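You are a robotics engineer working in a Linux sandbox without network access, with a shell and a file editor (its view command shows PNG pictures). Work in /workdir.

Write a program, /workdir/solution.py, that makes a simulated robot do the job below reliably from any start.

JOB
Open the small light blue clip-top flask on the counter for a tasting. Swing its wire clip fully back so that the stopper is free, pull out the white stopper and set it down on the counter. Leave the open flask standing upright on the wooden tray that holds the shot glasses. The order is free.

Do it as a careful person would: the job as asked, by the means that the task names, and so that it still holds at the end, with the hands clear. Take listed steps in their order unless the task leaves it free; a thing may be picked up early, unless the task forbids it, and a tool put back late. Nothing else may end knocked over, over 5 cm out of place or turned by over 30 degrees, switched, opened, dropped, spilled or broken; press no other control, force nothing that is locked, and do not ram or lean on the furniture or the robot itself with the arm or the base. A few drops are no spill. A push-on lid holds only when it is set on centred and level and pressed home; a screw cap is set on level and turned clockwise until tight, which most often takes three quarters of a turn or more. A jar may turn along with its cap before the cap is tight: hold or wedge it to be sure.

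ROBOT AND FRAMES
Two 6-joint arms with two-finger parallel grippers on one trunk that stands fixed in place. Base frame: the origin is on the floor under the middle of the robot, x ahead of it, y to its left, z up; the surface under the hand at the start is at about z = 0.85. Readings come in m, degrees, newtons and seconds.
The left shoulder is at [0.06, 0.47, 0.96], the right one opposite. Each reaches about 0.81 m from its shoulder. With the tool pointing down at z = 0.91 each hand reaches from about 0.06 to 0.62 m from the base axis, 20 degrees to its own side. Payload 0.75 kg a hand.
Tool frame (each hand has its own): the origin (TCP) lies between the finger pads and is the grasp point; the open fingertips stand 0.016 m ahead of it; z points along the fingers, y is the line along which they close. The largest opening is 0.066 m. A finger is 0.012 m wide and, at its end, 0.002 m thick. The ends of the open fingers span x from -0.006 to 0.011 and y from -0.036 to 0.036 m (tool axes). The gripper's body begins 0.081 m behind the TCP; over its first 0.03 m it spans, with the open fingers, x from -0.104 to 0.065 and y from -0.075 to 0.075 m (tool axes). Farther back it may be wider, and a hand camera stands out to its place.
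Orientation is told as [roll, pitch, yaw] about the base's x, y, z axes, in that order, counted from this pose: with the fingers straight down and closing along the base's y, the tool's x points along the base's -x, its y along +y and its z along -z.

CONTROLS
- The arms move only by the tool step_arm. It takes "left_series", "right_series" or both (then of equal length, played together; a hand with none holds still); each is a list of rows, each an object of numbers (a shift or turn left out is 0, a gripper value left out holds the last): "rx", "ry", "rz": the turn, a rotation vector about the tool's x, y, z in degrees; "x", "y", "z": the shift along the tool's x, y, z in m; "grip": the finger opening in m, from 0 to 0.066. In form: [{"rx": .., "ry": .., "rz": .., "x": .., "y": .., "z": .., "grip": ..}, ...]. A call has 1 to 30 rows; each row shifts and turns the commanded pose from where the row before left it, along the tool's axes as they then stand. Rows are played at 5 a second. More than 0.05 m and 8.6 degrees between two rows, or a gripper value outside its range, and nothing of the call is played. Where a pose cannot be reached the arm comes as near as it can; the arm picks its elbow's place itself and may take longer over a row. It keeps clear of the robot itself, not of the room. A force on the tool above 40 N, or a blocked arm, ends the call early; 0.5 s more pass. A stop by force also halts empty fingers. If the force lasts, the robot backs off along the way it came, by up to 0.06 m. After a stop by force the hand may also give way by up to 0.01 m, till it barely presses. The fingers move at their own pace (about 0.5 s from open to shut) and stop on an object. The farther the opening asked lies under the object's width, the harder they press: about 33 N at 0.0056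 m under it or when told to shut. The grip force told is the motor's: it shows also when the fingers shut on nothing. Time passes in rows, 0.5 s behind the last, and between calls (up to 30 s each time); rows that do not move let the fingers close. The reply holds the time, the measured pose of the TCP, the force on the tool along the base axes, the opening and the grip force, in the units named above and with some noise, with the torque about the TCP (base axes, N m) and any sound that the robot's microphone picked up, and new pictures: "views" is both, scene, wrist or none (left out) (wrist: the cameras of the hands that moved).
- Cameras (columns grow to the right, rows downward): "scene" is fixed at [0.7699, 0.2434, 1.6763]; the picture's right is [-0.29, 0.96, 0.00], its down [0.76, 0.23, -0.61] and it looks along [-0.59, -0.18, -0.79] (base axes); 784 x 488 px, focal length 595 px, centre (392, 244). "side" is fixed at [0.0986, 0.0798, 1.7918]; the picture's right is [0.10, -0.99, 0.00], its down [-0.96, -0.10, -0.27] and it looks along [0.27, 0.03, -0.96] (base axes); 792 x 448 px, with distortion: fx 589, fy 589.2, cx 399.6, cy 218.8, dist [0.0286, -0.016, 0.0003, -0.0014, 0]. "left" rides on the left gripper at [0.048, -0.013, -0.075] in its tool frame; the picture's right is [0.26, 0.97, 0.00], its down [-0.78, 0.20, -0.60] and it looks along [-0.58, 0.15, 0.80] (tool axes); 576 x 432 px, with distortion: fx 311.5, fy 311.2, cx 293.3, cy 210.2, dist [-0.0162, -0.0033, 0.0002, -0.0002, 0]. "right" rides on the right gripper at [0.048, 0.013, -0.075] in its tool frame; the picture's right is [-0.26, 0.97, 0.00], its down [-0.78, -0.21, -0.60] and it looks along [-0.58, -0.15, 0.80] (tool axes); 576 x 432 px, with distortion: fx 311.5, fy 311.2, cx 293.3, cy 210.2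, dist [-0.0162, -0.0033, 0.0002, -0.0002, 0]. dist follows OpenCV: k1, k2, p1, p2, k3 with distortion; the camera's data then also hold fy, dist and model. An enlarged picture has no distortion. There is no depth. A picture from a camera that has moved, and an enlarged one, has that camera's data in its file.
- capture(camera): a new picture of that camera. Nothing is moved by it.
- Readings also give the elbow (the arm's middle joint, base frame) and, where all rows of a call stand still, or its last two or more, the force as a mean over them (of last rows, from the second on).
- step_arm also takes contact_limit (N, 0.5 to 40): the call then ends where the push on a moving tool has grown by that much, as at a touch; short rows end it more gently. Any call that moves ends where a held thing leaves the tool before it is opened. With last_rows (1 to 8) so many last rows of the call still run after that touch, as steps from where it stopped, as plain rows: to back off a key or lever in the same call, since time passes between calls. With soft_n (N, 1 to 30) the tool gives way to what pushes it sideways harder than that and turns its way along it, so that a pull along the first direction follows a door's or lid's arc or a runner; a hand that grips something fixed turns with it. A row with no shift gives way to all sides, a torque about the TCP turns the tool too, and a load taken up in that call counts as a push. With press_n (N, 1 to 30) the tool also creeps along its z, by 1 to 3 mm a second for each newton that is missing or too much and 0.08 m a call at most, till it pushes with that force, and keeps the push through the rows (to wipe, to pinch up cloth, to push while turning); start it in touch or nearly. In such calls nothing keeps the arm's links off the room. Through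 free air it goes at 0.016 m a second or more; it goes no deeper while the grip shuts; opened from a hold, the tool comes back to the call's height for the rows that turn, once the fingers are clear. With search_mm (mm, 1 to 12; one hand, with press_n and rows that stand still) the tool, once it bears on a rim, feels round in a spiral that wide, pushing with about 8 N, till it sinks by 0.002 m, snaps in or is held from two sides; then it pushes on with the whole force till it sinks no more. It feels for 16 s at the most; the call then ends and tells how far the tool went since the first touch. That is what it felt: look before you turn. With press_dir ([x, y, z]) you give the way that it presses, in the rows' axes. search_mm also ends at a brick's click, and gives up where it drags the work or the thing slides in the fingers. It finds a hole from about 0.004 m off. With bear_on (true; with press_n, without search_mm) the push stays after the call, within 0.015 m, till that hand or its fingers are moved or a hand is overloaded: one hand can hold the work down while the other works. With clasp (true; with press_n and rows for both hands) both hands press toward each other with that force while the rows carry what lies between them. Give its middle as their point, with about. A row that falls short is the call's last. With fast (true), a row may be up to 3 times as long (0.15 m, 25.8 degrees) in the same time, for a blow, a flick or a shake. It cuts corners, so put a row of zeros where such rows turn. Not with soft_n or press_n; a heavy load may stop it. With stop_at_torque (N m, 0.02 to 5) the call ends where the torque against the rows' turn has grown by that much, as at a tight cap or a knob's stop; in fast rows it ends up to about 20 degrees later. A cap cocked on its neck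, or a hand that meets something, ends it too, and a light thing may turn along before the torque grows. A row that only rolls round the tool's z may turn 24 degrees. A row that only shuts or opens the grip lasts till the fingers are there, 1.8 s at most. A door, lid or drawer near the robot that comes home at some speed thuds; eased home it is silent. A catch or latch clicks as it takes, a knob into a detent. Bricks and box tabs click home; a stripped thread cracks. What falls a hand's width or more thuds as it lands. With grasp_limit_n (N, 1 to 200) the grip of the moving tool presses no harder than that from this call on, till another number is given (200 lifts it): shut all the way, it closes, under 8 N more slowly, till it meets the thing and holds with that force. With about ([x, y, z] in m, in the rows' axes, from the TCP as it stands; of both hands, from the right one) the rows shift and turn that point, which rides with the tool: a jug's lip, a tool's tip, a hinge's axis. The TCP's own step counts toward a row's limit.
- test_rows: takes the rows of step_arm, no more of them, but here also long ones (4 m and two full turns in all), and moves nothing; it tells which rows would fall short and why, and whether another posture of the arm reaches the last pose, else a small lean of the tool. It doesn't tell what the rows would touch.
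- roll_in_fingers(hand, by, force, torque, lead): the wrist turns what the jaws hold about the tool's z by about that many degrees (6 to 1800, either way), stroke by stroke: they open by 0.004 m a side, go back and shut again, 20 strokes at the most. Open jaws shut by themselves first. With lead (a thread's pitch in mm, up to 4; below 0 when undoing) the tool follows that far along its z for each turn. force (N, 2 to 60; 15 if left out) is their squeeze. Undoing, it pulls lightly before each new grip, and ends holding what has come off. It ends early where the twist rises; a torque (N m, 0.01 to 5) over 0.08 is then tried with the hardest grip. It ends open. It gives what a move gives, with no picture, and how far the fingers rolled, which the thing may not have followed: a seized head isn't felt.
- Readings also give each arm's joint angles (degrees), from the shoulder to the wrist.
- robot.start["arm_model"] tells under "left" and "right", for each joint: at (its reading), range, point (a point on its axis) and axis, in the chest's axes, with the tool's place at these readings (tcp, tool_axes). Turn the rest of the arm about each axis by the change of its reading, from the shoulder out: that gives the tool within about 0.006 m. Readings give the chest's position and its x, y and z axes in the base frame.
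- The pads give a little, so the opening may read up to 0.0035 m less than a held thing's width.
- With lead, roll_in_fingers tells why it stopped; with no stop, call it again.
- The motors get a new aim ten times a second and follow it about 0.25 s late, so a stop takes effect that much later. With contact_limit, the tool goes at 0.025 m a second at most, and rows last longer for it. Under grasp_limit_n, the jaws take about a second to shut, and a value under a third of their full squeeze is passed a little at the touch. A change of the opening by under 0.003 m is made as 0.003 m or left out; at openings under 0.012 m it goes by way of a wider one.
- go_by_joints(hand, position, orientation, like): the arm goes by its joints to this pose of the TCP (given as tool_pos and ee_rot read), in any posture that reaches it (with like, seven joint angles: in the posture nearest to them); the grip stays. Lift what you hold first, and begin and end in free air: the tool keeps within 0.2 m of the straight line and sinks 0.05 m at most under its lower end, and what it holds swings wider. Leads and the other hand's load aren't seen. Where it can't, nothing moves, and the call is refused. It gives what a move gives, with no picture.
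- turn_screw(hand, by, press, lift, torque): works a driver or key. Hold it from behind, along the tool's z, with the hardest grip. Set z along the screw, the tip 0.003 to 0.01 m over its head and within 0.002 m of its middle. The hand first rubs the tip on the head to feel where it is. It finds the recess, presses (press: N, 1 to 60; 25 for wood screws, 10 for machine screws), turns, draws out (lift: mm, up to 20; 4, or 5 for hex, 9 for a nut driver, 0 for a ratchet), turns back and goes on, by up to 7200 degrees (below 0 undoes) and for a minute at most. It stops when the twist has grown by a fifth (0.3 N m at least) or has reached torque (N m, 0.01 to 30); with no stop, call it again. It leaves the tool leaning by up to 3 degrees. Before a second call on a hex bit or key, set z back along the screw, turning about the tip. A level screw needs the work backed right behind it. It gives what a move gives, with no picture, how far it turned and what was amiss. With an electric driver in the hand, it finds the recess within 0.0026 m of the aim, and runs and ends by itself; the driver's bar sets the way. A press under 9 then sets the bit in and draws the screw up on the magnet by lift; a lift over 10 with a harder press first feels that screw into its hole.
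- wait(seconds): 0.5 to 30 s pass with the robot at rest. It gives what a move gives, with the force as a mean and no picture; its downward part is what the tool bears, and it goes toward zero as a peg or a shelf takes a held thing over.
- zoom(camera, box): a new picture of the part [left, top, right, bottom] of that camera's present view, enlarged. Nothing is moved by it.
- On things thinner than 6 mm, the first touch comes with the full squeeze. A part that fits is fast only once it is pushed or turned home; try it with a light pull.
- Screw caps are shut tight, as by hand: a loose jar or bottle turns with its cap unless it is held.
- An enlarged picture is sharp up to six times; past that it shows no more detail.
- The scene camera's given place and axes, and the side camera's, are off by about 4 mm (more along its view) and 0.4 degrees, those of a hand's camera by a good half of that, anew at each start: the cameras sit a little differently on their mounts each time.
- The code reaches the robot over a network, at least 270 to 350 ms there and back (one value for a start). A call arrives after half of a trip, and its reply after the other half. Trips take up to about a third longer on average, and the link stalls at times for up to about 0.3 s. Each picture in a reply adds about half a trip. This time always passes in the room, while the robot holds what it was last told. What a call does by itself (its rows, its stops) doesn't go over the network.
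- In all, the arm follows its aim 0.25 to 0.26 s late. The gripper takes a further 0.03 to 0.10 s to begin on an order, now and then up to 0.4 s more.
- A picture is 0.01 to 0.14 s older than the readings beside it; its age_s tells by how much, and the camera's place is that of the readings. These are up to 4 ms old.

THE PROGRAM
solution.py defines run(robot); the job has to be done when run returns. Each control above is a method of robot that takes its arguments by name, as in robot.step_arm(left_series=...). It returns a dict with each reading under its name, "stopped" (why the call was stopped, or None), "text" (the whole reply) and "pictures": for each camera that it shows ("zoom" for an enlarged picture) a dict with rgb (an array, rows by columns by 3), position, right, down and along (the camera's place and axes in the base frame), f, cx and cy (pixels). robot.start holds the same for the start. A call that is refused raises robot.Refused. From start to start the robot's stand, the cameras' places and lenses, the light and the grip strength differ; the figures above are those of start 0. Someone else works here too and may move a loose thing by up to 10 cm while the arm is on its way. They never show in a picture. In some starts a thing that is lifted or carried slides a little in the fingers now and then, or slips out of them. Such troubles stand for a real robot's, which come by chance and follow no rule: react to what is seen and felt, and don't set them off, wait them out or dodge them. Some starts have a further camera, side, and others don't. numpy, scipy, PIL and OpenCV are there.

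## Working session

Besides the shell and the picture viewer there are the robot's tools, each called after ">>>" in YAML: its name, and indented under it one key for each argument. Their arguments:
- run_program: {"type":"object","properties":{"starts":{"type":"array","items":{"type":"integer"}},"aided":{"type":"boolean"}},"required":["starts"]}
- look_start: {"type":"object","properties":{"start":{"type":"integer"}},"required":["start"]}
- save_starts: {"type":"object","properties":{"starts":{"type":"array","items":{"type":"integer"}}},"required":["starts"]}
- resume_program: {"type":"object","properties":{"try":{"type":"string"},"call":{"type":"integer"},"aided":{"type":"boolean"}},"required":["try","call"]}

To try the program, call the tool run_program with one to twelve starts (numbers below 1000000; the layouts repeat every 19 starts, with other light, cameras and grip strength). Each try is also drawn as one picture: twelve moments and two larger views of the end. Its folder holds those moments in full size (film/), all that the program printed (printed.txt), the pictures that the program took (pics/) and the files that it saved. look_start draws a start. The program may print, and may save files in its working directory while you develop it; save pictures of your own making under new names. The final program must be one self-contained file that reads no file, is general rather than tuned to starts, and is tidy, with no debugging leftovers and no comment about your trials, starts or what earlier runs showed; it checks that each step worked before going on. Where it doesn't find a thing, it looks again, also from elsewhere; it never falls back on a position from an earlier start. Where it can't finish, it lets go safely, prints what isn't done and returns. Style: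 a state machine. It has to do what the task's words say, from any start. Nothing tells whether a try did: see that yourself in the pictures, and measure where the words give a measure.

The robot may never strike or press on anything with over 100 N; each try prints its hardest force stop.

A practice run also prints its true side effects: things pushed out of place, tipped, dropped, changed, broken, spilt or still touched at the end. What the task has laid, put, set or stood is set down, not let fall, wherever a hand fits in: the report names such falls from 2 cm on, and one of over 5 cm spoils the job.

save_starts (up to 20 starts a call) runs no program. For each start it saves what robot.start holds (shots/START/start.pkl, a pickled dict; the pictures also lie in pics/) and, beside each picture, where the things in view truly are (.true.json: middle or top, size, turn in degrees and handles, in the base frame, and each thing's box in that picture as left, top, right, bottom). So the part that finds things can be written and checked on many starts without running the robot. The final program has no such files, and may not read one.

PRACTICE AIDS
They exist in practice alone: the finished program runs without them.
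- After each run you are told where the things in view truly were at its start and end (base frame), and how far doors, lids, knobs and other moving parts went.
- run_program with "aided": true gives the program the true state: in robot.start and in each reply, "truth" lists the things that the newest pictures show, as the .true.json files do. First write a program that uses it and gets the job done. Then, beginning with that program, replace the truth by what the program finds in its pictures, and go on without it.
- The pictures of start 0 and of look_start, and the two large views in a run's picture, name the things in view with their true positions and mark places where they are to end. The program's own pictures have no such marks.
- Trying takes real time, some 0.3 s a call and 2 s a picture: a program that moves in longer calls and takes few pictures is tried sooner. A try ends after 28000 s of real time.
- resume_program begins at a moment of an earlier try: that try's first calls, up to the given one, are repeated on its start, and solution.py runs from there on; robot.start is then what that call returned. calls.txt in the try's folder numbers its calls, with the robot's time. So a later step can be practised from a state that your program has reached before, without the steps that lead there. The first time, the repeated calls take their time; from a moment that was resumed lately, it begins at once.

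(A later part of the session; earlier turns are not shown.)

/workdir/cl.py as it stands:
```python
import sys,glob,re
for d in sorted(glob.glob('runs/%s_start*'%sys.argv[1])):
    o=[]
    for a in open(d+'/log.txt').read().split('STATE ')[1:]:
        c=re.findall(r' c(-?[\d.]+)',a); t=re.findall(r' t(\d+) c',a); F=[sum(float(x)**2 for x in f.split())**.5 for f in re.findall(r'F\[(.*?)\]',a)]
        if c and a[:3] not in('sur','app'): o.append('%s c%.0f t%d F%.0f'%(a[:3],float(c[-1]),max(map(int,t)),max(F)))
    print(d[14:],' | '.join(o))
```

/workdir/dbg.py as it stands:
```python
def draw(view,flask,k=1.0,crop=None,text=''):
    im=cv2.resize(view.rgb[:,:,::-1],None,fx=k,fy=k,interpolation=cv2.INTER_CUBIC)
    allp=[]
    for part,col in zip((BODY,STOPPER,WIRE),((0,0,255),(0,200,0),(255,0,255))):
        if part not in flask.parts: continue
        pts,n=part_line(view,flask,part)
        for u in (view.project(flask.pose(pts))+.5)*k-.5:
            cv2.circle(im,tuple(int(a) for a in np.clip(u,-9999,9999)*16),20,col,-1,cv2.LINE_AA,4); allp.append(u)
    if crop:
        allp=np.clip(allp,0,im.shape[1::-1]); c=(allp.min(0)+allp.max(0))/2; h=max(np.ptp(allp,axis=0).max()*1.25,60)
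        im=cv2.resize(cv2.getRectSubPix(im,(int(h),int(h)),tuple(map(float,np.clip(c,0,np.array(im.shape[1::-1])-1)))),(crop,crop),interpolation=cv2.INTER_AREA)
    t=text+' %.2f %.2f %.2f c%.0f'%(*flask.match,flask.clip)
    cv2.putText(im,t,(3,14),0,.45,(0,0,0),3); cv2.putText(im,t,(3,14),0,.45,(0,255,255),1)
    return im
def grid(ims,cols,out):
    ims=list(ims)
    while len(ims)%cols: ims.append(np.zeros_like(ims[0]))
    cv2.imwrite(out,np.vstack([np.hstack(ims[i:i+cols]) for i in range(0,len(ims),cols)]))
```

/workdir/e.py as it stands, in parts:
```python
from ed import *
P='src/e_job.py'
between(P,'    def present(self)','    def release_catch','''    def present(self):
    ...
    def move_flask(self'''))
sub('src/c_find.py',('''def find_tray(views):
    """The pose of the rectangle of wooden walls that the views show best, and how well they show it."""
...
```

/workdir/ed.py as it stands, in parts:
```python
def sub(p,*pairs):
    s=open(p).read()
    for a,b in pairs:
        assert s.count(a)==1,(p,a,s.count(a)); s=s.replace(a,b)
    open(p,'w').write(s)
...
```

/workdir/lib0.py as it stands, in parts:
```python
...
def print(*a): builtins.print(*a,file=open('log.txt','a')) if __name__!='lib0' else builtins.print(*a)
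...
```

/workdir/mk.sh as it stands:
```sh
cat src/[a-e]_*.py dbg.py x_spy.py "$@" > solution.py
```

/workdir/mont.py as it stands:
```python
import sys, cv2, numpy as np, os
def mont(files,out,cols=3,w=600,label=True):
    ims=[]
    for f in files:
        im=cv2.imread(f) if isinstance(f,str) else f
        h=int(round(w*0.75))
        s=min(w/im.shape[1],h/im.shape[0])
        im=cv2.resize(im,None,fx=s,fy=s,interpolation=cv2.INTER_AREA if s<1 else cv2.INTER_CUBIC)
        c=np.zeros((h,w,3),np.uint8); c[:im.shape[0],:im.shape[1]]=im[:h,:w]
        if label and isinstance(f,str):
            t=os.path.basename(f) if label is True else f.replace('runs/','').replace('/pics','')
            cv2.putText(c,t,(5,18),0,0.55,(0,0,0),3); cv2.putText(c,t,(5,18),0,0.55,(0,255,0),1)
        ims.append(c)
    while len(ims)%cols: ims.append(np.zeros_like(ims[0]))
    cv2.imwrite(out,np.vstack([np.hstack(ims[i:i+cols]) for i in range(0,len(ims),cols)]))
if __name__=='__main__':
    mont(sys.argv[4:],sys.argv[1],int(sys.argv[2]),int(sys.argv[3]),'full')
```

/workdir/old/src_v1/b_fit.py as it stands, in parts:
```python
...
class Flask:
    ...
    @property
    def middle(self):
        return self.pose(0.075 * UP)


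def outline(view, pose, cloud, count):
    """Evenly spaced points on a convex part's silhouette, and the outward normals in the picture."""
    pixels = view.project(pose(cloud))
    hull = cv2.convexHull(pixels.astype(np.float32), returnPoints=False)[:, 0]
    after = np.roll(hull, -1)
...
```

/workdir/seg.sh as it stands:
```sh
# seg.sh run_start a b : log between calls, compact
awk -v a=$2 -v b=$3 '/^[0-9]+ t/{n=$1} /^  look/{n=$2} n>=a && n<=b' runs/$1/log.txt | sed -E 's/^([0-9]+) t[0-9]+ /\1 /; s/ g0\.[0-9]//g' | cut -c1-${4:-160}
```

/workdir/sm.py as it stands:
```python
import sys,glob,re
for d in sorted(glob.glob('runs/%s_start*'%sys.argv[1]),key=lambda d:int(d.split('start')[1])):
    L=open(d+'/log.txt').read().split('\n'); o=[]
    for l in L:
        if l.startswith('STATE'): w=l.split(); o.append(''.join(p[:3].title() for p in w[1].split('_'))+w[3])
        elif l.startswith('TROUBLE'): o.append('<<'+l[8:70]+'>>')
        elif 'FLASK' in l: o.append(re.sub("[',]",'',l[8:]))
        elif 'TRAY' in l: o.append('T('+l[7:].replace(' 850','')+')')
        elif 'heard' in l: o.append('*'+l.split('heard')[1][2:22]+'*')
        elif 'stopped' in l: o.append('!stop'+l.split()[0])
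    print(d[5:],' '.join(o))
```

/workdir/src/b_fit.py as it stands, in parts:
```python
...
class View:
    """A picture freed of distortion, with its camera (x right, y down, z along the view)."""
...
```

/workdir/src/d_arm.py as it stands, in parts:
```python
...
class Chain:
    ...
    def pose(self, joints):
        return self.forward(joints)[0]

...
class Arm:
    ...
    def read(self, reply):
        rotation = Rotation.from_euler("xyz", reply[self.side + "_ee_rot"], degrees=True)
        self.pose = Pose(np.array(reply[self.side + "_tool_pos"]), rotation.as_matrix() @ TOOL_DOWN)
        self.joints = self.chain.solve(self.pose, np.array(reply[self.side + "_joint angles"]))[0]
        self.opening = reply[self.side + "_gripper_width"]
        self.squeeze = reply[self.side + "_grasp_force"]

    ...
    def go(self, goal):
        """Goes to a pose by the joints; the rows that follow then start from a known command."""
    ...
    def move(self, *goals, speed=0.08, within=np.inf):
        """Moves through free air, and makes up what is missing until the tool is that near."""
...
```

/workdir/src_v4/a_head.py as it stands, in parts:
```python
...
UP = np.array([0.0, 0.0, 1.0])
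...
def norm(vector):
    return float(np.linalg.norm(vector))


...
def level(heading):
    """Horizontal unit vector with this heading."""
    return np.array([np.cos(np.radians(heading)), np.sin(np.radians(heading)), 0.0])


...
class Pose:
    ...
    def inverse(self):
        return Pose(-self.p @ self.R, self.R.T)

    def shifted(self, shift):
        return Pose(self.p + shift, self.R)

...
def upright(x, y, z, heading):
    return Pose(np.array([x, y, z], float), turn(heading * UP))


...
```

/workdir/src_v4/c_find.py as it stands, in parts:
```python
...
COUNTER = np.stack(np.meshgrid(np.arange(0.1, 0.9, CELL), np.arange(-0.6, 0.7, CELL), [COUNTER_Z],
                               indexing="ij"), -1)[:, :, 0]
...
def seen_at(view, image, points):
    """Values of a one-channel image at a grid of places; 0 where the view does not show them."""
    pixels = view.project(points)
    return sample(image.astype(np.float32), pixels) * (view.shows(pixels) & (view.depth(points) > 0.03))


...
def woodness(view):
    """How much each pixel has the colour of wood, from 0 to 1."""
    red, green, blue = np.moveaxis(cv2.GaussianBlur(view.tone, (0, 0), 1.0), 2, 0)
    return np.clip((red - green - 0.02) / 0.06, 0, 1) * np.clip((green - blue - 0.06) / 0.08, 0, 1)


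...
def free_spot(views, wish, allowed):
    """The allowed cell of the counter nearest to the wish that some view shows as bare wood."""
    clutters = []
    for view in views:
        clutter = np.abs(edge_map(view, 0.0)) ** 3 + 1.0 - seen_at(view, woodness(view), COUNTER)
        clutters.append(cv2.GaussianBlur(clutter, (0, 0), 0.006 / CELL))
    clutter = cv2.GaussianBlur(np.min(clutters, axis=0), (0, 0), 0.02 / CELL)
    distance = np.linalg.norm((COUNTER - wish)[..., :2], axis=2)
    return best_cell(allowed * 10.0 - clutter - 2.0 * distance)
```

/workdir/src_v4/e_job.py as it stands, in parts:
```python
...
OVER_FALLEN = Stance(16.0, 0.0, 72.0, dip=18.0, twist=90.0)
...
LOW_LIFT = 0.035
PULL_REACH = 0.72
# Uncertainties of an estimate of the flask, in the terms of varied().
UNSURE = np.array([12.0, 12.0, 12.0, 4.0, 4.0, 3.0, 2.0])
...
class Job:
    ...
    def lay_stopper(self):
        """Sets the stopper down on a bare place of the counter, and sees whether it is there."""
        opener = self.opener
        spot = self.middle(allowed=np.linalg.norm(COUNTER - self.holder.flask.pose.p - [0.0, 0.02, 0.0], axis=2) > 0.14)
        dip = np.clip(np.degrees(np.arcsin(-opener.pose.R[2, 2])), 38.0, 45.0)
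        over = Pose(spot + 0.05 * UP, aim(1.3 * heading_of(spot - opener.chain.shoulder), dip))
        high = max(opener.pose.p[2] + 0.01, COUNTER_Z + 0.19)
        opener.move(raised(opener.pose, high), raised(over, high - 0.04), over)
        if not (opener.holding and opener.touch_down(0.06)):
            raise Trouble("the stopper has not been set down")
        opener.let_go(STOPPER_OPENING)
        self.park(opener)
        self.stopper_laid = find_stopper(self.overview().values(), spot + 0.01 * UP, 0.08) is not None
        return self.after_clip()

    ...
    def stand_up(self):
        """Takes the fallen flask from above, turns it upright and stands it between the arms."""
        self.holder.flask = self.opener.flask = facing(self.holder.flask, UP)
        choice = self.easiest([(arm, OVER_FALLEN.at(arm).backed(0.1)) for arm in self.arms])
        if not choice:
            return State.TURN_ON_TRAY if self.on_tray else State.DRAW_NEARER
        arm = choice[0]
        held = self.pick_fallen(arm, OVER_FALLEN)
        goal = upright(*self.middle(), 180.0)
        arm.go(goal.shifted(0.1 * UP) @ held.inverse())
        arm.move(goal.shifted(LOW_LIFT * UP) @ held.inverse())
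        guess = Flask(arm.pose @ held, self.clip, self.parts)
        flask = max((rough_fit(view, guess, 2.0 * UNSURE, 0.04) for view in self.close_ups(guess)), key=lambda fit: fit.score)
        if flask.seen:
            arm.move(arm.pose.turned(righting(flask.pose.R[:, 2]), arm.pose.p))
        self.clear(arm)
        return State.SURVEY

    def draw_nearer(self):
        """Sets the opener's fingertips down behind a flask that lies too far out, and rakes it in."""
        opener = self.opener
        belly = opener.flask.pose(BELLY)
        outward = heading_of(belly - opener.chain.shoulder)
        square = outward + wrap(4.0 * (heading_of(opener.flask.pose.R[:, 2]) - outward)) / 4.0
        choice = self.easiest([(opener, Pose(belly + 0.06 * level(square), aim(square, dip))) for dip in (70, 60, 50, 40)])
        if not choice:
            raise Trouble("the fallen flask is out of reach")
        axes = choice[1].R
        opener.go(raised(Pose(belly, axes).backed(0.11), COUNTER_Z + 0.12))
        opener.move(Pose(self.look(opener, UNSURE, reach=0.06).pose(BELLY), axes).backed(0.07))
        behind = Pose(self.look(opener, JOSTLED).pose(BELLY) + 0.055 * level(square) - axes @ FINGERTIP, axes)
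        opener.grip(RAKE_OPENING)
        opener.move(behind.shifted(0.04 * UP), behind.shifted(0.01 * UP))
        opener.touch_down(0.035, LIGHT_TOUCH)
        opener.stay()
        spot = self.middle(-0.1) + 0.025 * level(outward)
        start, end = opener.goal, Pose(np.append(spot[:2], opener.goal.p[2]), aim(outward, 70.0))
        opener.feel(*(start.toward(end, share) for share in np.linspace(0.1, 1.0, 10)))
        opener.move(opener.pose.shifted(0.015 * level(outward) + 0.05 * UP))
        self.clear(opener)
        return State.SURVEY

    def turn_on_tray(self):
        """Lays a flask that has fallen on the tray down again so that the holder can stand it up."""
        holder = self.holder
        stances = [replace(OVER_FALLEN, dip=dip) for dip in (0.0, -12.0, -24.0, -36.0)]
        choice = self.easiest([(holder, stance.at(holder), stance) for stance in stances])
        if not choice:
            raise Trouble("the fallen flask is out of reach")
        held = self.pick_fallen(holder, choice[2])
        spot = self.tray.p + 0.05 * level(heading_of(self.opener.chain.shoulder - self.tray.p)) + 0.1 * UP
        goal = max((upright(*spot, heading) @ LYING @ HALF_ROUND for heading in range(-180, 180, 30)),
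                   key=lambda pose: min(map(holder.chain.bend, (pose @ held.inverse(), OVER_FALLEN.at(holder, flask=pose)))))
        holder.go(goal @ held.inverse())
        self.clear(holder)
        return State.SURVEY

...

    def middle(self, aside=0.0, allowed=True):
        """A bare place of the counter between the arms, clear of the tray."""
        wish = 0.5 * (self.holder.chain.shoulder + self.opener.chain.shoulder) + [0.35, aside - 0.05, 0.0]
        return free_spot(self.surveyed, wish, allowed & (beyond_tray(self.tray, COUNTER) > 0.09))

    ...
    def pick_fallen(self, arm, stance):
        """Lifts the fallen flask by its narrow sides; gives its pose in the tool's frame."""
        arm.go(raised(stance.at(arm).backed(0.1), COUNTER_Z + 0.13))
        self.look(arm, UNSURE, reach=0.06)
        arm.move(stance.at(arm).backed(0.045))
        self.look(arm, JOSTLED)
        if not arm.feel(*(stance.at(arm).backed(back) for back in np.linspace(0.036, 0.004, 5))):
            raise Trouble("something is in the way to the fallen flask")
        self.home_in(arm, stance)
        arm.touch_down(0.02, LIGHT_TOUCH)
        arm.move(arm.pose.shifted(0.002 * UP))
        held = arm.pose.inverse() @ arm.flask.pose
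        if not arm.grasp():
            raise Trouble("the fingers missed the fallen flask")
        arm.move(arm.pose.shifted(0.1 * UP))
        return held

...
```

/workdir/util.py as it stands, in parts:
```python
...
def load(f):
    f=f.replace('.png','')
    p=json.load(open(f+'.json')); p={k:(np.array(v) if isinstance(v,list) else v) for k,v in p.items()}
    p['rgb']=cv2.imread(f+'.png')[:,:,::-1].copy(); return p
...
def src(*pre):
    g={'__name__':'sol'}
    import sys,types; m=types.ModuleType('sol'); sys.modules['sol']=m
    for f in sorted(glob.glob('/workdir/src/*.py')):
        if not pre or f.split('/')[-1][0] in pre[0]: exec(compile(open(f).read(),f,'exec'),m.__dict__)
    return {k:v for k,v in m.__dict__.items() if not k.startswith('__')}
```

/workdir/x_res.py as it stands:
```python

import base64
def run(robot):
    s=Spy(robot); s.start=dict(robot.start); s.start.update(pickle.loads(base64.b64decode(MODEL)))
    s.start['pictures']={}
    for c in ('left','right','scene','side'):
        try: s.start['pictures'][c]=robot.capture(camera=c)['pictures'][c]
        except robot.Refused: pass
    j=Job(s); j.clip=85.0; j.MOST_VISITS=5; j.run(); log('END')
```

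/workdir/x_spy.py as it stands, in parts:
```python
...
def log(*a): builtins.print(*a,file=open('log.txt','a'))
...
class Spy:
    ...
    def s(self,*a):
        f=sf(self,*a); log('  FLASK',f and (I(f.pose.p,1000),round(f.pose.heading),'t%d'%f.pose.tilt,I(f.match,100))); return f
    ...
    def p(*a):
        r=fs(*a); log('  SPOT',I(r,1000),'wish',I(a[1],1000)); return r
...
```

```bash
cd /workdir && python3 sm.py 041 | grep start19 | cut -c1-700; python3 cl.py 041 | grep ^19 | cut -c1-400; grep SPOT runs/041_start2/log.txt; sh seg.sh 041_start16 140 150 150 | cut -c1-120;  sh seg.sh 041_start16 208 218 150 | cut -c1-125; python3 mont.py tmp/m.png 2 700 $(ls runs/041_start2/pics/*scene.png | sed -n '2p;5p')
```

```text
041_start19 Sur0 T(434 202 0) (389 -58 850 -180 t0 49 58 34) App6 (389 -58 850 -179 t0 48 58 34) HolNec17 Pre29 RelCat35 HolBod70 SwiCli86 Car112 !stop117 <<carry stopped in row 6 (left hand): the held thing left the to>> Rec118 Sur128 T(434 202 0) (389 -88 863 -116 t90 77 65 12) StaUp134 Sur186 T(434 202 0) (388 -23 850 169 t0 37 93 18) App192 (388 -23 850 169 t0 36 93 18) HolBod203 Pre213 SwiCli219 SwiCli243 Car266 *thud* <<carry made to drop>> Rec274 Sur284 T(434 202 0) (348 -31 859 -152 t90 76 50 6) StaUp290 Sur342 T(434 202 0) (389 -24 850 174 t0 36 93 21) App348 (389 -24 850 174 t0 36 93 22) HolBod359 Pre369 SwiCli375 Car397 T(434 202 0) SteFla422 PulSto437 *pop* LaySto463 LeaFla480
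19 hol c0 t0 F17 | pre c0 t0 F11 | rel c14 t4 F23 | hol c14 t3 F19 | swi c85 t2 F18 | car c38 t90 F18 | rec c38 t91 F14 | sta c38 t91 F17 | hol c38 t0 F16 | pre c38 t0 F13 | swi c76 t1 F19 | swi c85 t1 F19 | car c41 t90 F17 | rec c41 t90 F15 | sta c41 t90 F18 | hol c41 t1 F14 | pre c41 t1 F9 | swi c84 t1 F19 | car c82 t4 F18 | ste c81 t4 F16 | pul c81 t1 F21 | lay c81 t1 F10 | lea c81 t1 F16
  SPOT 438 -128 850 wish 410 -50 960
  SPOT 438 -128 850 wish 410 -50 960
  SPOT 438 -128 850 wish 410 -50 960
  SPOT 438 -128 850 wish 410 -50 960
  look 140 l d [-0.5 -0.0 0.2] r [0.1 0.1 -0.0] m 84 38 13 clip 84 tool [15.7 -1.0 72.8] h180
141 L2 [500 136 884] j(58 4 76 19) F[5 -3 6] w65.8 | f[497 135 876] y-105 t90 c45.4 s[566 116 873] 90 
142 L2 [500 136 881] j(58 4 76 19) F[5 -3 6] w65.8 | f[497 135 876] y-105 t90 c45.4 s[566 116 873] 90 
143 L2 [500 136 878] j(58 4 76 19) F[3 -2 6] w65.8 | f[497 135 876] y-105 t90 c45.4 s[566 116 873] 90 
144 L2 [500 136 877] j(58 4 75 19) F[15 -9 14] w65.9 | f[497 135 876] y-105 t90 c45.4 s[566 116 873] 90 
145 L2 [500 135 877] j(59 4 75 19) F[14 -9 16] w65.9 | f[497 135 876] y-105 t90 c45.4 s[566 116 873] 90 
146 L2 [500 135 882] j(58 4 76 19) F[5 -3 -6] w65.8 | f[497 135 876] y-105 t90 c45.4 s[566 116 873] 90 
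147 L2 [500 135 883] j(58 4 76 19) F[8 -5 0] w49.8 g5.3 | f[497 135 876] y-105 t90 c45.4 s[566 116 873] 90 
148 L2 [500 135 883] j(58 4 76 19) F[-4 3 -2] w49.1 g31.9 | f[497 136 876] y-105 t90 c45.4 s[566 116 872] 90 
149 L8 [500 135 979] j(41 4 95 20) F[-26 19 -10] w49.1 g31.9 | f[496 136 971] y-106 t90 c45.3 s[565 116 967] 90 
150 GO left 447 173 966 j 38 28 0 68 -0 85 158 
208 L2 [444 172 878] j(94 12 50 148) F[4 -2 7] w65.9 | f[444 170 876] y32 t90 c45.2 s[407 231 873] 90 
209 L2 [445 171 876] j(94 12 50 148) F[4 -2 6] w65.9 | f[444 170 876] y32 t90 c45.2 s[407 231 873] 90 
210 L2 [445 171 875] j(94 12 50 148) F[3 -3 10] w65.8 | f[444 170 876] y32 t90 c45.2 s[407 231 873] 90 
211 L2 [446 170 875] j(94 12 49 148) F[5 -3 14] w65.7 | f[444 170 876] y32 t90 c45.2 s[407 231 873] 90 
212 L2 [447 170 880] j(94 12 50 148) F[7 -4 -5] w65.9 | f[444 170 876] y32 t90 c45.2 s[407 231 873] 90 
213 L2 [447 170 880] j(94 12 50 148) F[2 -2 -2] w49.7 g9.8 | f[447 172 876] y33 t90 c45.2 s[409 232 872] 90 
214 L2 [447 170 880] j(94 12 50 148) F[1 -2 -2] w49.3 g32.3 | f[447 172 876] y33 t90 c45.2 s[409 232 872] 90 
215 L8 [446 170 977] j(84 10 66 152) F[1 -1 -9] w49.3 g31.7 | f[444 171 973] y32 t90 c45.2 s[407 232 970] 90 
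  SPOT 410 -50 850 wish 410 -50 960
216 GO left 400 -52 1004 j 74 44 0 57 -73 72 95 
217 L5 [398 -56 987] j(62 -79 70 104) F[-1 -11 20] w48.4 g29.2 | f[413 -43 981] y-100 t7 c45.2 s[408 -46 1052] 7 
```

View /workdir/tmp/m.png

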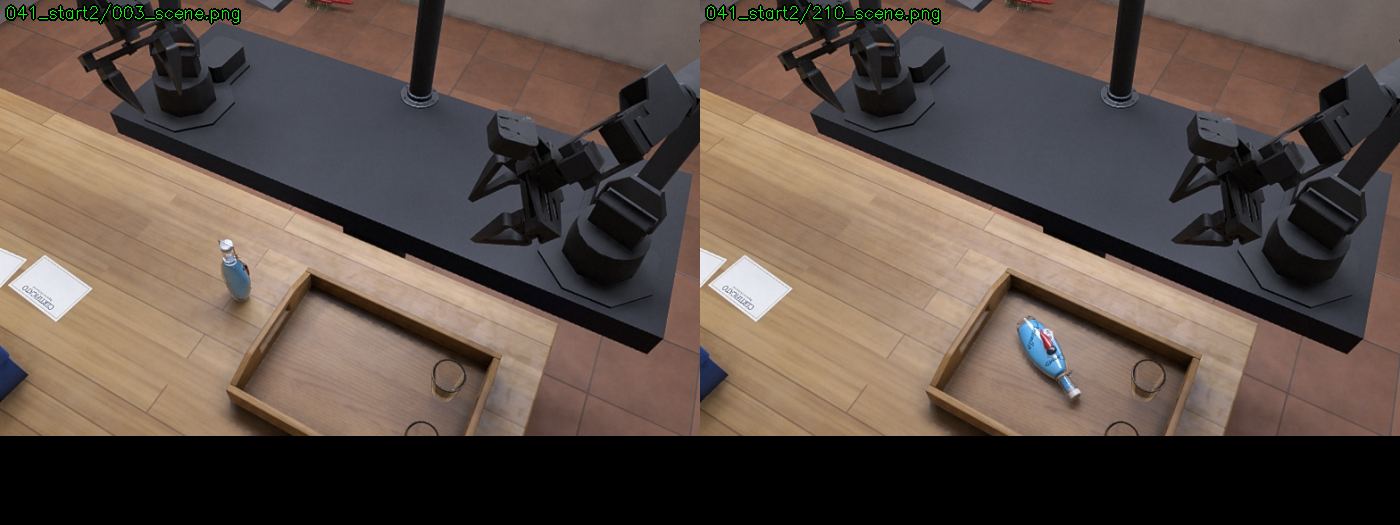

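```bash
cd /workdir && python3 - <<'EOF'
from ed import *
sub('src/e_job.py',
('''        held = self.pick_fallen(arm, OVER_FALLEN)
        goal = upright(*self.middle(), 180.0)
        arm.go(goal.shifted(0.1 * UP) @ held.inverse())
''','''        held = self.pick_fallen(arm, OVER_FALLEN)
        goal = upright(*self.middle(), 160.0 if arm is self.holder else 180.0)
        arm.go(goal.shifted(0.13 * UP) @ held.inverse())
'''),
('''        arm.move(arm.pose.shifted(0.1 * UP))
''','''        arm.move(arm.pose.shifted(0.06 * UP), arm.pose.shifted(0.16 * UP - 0.07 * arm.outward))
'''),
('self.middle(-0.1) + 0.025 * level(outward)','self.bare_spot(-0.15) + 0.025 * level(outward)'),
('''+ 0.1 * UP
        goal = max(''','''+ 0.05 * UP
        goal = max('''),
('''        holder.go(goal @ held.inverse())
''','''        holder.go(goal.shifted(0.07 * UP - 0.03 * holder.outward) @ held.inverse())
        holder.move(goal @ held.inverse())
'''),
('self.middle(allowed=np','self.bare_spot(allowed=np'),
('''    def middle(self, aside=0.0, allowed=True):
        """A bare place of the counter between the arms, clear of the tray."""
''','''    def middle(self):
        """A bare place where both hands can work on the flask."""
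        reaches = [np.linalg.norm((COUNTER - arm.chain.shoulder)[..., :2], axis=2) for arm in self.arms]
        return self.bare_spot(allowed=np.maximum(*reaches) < WORK_REACH)

    def bare_spot(self, aside=0.0, allowed=True):
        """A bare place of the counter between the arms, clear of the tray."""
'''),
('PULL_REACH = 0.72\n','WORK_REACH, PULL_REACH = 0.66, 0.72\n'))
sub('src/c_find.py',('1.0 - seen_at(view, woodness(view), COUNTER)','1.0 - seen_at(view, np.minimum(3.0 * woodness(view), 1.0), COUNTER)'))
EOF
cat > t43.py <<'EOF'
from util import *; globals().update(src()); import types,re,os
arms=[types.SimpleNamespace(chain=types.SimpleNamespace(shoulder=np.array([.06,y,.96]))) for y in (.47,-.47)]
seen=set()
for d in sorted(glob.glob('runs/0[2-4]*_start*')):
    n=int(d.split('start')[1])
    if n in seen or not os.path.exists(d+'/log.txt'): continue
    L=open(d+'/log.txt').read(); m=re.search(r'TRAY (\d+) (\d+)',L)
    if not m or not L.startswith('mounts'): continue
    fs=[sorted(glob.glob(d+'/pics/*_%s.png'%c))[1:2] for c in ('scene','side')]; fs=sum(fs,[])
    if not fs: continue
    seen.add(n); o=[]
    for k in (2,1):
        j=Job.__new__(Job); j.arms=arms; j.holder,j.opener=arms; j.surveyed=[View(load(f)) for f in fs[:k]]; j.tray=upright(int(m[1])/1e3,int(m[2])/1e3,.85,0)
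        o+=['%d,%d'%tuple(p[:2]*1000) for p in (j.middle(),j.bare_spot(-.15))]
    print(m[1],n,*o)
EOF
python3 t43.py | sort -n | column -c 160
```

```text
bash: column: command not found
```

```bash
cd /workdir && python3 t43.py | sort -n | paste - - -; sed -n '/STATE survey/p' runs/041_start6/log.txt runs/041_start16/log.txt runs/041_start2/log.txt | tr '\n' ' '; sh mk.sh x_res.py tmp/model.py && python3 -c "import solution"
```

```text
430 41 432,-53 410,-199 440,-67 410,-199	430 44 440,-53 410,-199 440,-53 410,-199	434 22 436,-55 410,-199 442,-67 462,-199
434 25 438,-57 410,-199 440,-57 410,-199	438 38 436,-57 410,-199 442,-57 410,-199	476 48 392,-61 410,-199 380,-97 410,-199
480 27 398,-53 410,-211 382,-53 406,-219	480 36 368,-93 410,-199 274,24 410,-199	480 37 404,-53 410,-199 358,-53 410,-199
480 43 384,-51 410,-199 382,-105 410,-199	482 24 396,-53 410,-199 354,-53 410,-199	484 13 390,-57 410,-199 382,-103 410,-199
484 15 380,-57 410,-199 366,-57 410,-199	484 30 404,-55 410,-199 354,-119 410,-199	484 32 400,-61 410,-199 362,-61 410,-199
484 33 398,-51 410,-199 370,-51 410,-199	484 46 398,-53 410,-199 364,-53 410,-199	486 12 374,-109 410,-199 354,-119 410,-199
486 29 406,-55 410,-199 374,-55 410,-199	486 31 390,-55 410,-199 386,-55 396,-205	486 34 388,-57 410,-199 364,-57 410,-199
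486 40 394,-57 410,-199 384,-57 416,-213	488 35 390,-61 410,-199 380,-105 410,-199	490 10 402,-53 410,-199 398,-53 410,-199
490 11 398,-53 410,-199 364,-53 410,-199	492 21 404,-53 410,-199 398,-53 410,-199	530 1 410,-49 410,-199 374,-35 410,-199
530 28 410,-49 410,-199 404,-47 410,-199	534 20 410,-49 410,-199 398,-45 410,-199	534 26 410,-49 410,-199 410,-49 392,-193
534 39 410,-49 410,-199 382,-29 410,-199	534 45 410,-49 410,-199 390,-45 410,-199	534 9 410,-49 410,-199 392,-43 410,-199
538 23 410,-49 410,-199 388,-37 410,-199	538 42 410,-49 410,-199 402,-47 410,-199	540 47 410,-49 410,-199 380,-27 410,-199
STATE survey call 0 STATE survey call 115 STATE survey call 172 STATE survey call 210 STATE survey call 248 STATE survey call 286 STATE survey call 0 STATE survey call 118 STATE survey call 185 STATE survey call 227 STATE survey call 280 STATE survey call 0 STATE survey call 112 STATE survey call 176 STATE survey call 245 STATE survey call 316 STATE survey call 386 
```

>>> resume_program:
  try: "041_start6"
  call: 115
  aided: true

```text
start 6: the program ran to its end; ended at 506 s after 221 calls; force stops 0; side effects: flask blue tipped; picture: runs/042_start6/film.png
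truly, at the start (base frame, m): wire clip middle [0.39, -0.06, 0.988], turned to 0.0 degrees (shut 0.0, open 85.0); blue clip top flask middle [0.386, -0.06, 0.92], turned -90.0 degrees; wooden tray middle [0.43, 0.2, 0.881], turned -90.0 degrees; bottle stopper middle [0.39, -0.06, 0.991], turned -90.0 degrees; kitchen scale tare button middle [0.504, -0.805, 0.869], slid to -0.0 (shut 0.0, open 0.002); shot glass middle [0.39, 0.31, 0.889], turned -90.0 degrees; ceramic tasting cup middle [0.53, -0.6, 0.879], turned -90.0 degrees; kitchen scale middle [0.59, -0.75, 0.859], turned -90.0 degrees; funnel middle [0.53, -0.96, 0.912], turned -60.0 degrees; shot glass middle [0.49, 0.31, 0.889], turned -90.0 degrees; certificate card middle [0.55, -0.5, 0.85], its own corners [[0.508, -0.439, 0.85], [0.516, -0.566, 0.85], [0.592, -0.561, 0.85], [0.583, -0.434, 0.85]], 100% lying open; screw cap middle [0.53, -1.1, 1.01], turned -90.0 degrees; second top base unit drawer middle [0.429, -0.955, 0.735], slid to 0.0 (shut 0.0, open 0.475)
truly, at the end (base frame, m): wire clip middle [0.467, -0.159, 0.886], turned to 72.5 degrees (shut 0.0, open 85.0); blue clip top flask middle [0.426, -0.19, 0.867], turned -55.0 degrees; wooden tray middle [0.43, 0.2, 0.881], turned -90.0 degrees; shot glass middle [0.39, 0.31, 0.889], turned -90.0 degrees; shot glass middle [0.49, 0.31, 0.889], turned -90.0 degrees; bottle stopper middle [0.485, -0.149, 0.864], turned -55.0 degrees; certificate card middle [0.53, -0.36, 0.85], its own corners [[0.499, -0.293, 0.85], [0.485, -0.419, 0.85], [0.561, -0.427, 0.85], [0.574, -0.301, 0.85]], 100% lying open; top base unit drawer middle [0.429, -0.405, 0.735], slid to 0.0 (shut 0.0, open 0.475); certificate card middle [0.55, -0.5, 0.85],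 its own corners [[0.508, -0.439, 0.85], [0.516, -0.566, 0.85], [0.592, -0.561, 0.85], [0.583, -0.434, 0.85]], 100% lying open
truly, parts that move: wire clip turns from 0 (shut) to 85 (open) degrees: 0 at the start, 0 to 85 on the way, 72.5 at the end; kitchen scale tare button slides from 0 (shut) to 2 (open) mm: -0 at the start, -0 to -0 on the way, -0 at the end; second top base unit drawer slides from 0 (shut) to 475 (open) mm: 0 at the start, 0 to 0 on the way, 0 at the end; top base unit drawer slides from 0 (shut) to 475 (open) mm: 0 at the start, 0 to 0 on the way, 0 at the end; second base unit drawer slides from 0 (shut) to 475 (open) mm: 0 at the start, 0 to 0 on the way, 0 at the end
Not finished (a step had no effect): the stopper is not out; the stopper is not seen set down on the counter; the open flask is not left standing on the tray
```

>>> resume_program:
  try: "041_start16"
  call: 118
  aided: true

```text
start 16: the program ran to its end; ended at 583 s after 260 calls; force stops 0; side effects: flask blue was dropped, not set down; blue clip top flask was let fall 5 cm into its place; picture: runs/043_start16/film.png
truly, at the start (base frame, m): wire clip middle [0.44, -0.06, 0.988], turned to 0.0 degrees (shut 0.0, open 85.0); blue clip top flask middle [0.436, -0.06, 0.92], turned -90.0 degrees; wooden tray middle [0.48, 0.2, 0.881], turned -90.0 degrees; bottle stopper middle [0.44, -0.06, 0.991], turned -90.0 degrees; shot glass middle [0.44, 0.31, 0.889], turned -90.0 degrees; shot glass middle [0.54, 0.31, 0.889], turned -90.0 degrees; certificate card middle [0.58, -0.36, 0.85], its own corners [[0.549, -0.293, 0.85], [0.536, -0.419, 0.85], [0.611, -0.427, 0.85], [0.624, -0.301, 0.85]], 100% lying open
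truly, at the end (base frame, m): wire clip middle [0.42, 0.134, 0.976], turned to 82.2 degrees (shut 0.0, open 85.0); blue clip top flask middle [0.44, 0.135, 0.929], turned -85.0 degrees; wooden tray middle [0.48, 0.2, 0.881], turned -90.0 degrees; shot glass middle [0.44, 0.31, 0.889], turned -90.0 degrees; shot glass middle [0.54, 0.31, 0.889], turned -90.0 degrees; bottle stopper middle [0.409, -0.045, 0.858], turned -93.0 degrees; certificate card middle [0.58, -0.36, 0.85], its own corners [[0.549, -0.293, 0.85], [0.536, -0.419, 0.85], [0.611, -0.427, 0.85], [0.624, -0.301, 0.85]], 100% lying open
truly, parts that move: wire clip turns from 0 (shut) to 85 (open) degrees: 0 at the start, 0 to 85 on the way, 82.2 at the end
```

>>> resume_program:
  try: "041_start2"
  call: 112
  aided: true

```text
start 2: the program ran to its end; ended at 589 s after 257 calls; force stops 0; side effects: flask blue was dropped, not set down; blue clip top flask was let fall 10 cm into its place; picture: runs/044_start2/film.png
truly, at the start (base frame, m): wire clip middle [0.44, -0.06, 0.988], turned to 0.0 degrees (shut 0.0, open 85.0); blue clip top flask middle [0.436, -0.06, 0.92], turned -90.0 degrees; wooden tray middle [0.48, 0.2, 0.881], turned -90.0 degrees; bottle stopper middle [0.44, -0.06, 0.991], turned -90.0 degrees; shot glass middle [0.44, 0.31, 0.889], turned -90.0 degrees; certificate card middle [0.58, -0.36, 0.85], its own corners [[0.549, -0.293, 0.85], [0.536, -0.419, 0.85], [0.611, -0.427, 0.85], [0.624, -0.301, 0.85]], 100% lying open; shot glass middle [0.54, 0.31, 0.889], turned -90.0 degrees
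truly, at the end (base frame, m): wire clip middle [0.425, 0.141, 0.975], turned to 84.8 degrees (shut 0.0, open 85.0); blue clip top flask middle [0.446, 0.144, 0.929], turned -81.0 degrees; wooden tray middle [0.481, 0.2, 0.881], turned -90.0 degrees; shot glass middle [0.44, 0.31, 0.889], turned -90.0 degrees; shot glass middle [0.54, 0.31, 0.889], turned -90.0 degrees; bottle stopper middle [0.407, -0.039, 0.858], turned -88.0 degrees; certificate card middle [0.58, -0.36, 0.85], its own corners [[0.549, -0.293, 0.85], [0.536, -0.419, 0.85], [0.611, -0.427, 0.85], [0.624, -0.301, 0.85]], 100% lying open
truly, parts that move: wire clip turns from 0 (shut) to 85 (open) degrees: 0 at the start, 0 to 85 on the way, 84.8 at the end
```

```bash
cd /workdir && ls && wc -l src/*.py && cat mk.sh
```

```text
cl.py
dbg.py
e.py
e1.py
e10.py
e11.py
e12.py
e13.py
e2.py
e3.py
e4.py
e5.py
e6.py
e7.py
e8.py
e9.py
ed.py
lg.sh
lib0.py
mk.sh
mkres.py
mont.py
old
pics
runs
seg.sh
sh.py
shots
sm.py
solution.py
src
src_v1
src_v2
src_v3
src_v4
st.sh
start0
t1.py
t10.py
t11.py
t12.py
t13.py
t14.py
t15.py
t16.py
t17.py
t18.py
t19.py
t2.py
t20.py
t21.py
t22.py
t23.py
t24.py
t25.py
t26.py
t3.py
t30.py
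t31.py
t32.py
t33.py
t34.py
t35.py
t36.py
t37.py
t38.py
t39.py
t4.py
t40.py
t41.py
t42.py
t43.py
t5.py
t6.py
t7.py
t8.py
t9.py
tmp
util.py
x_drop.py
x_log.py
x_look.py
x_res.py
x_spy.py
x_tail.py
xa.py
  111 src/a_head.py
  310 src/b_fit.py
  167 src/c_find.py
  262 src/d_arm.py
  641 src/e_job.py
 1491 total
cat src/[a-e]_*.py dbg.py x_spy.py "$@" > solution.py
```

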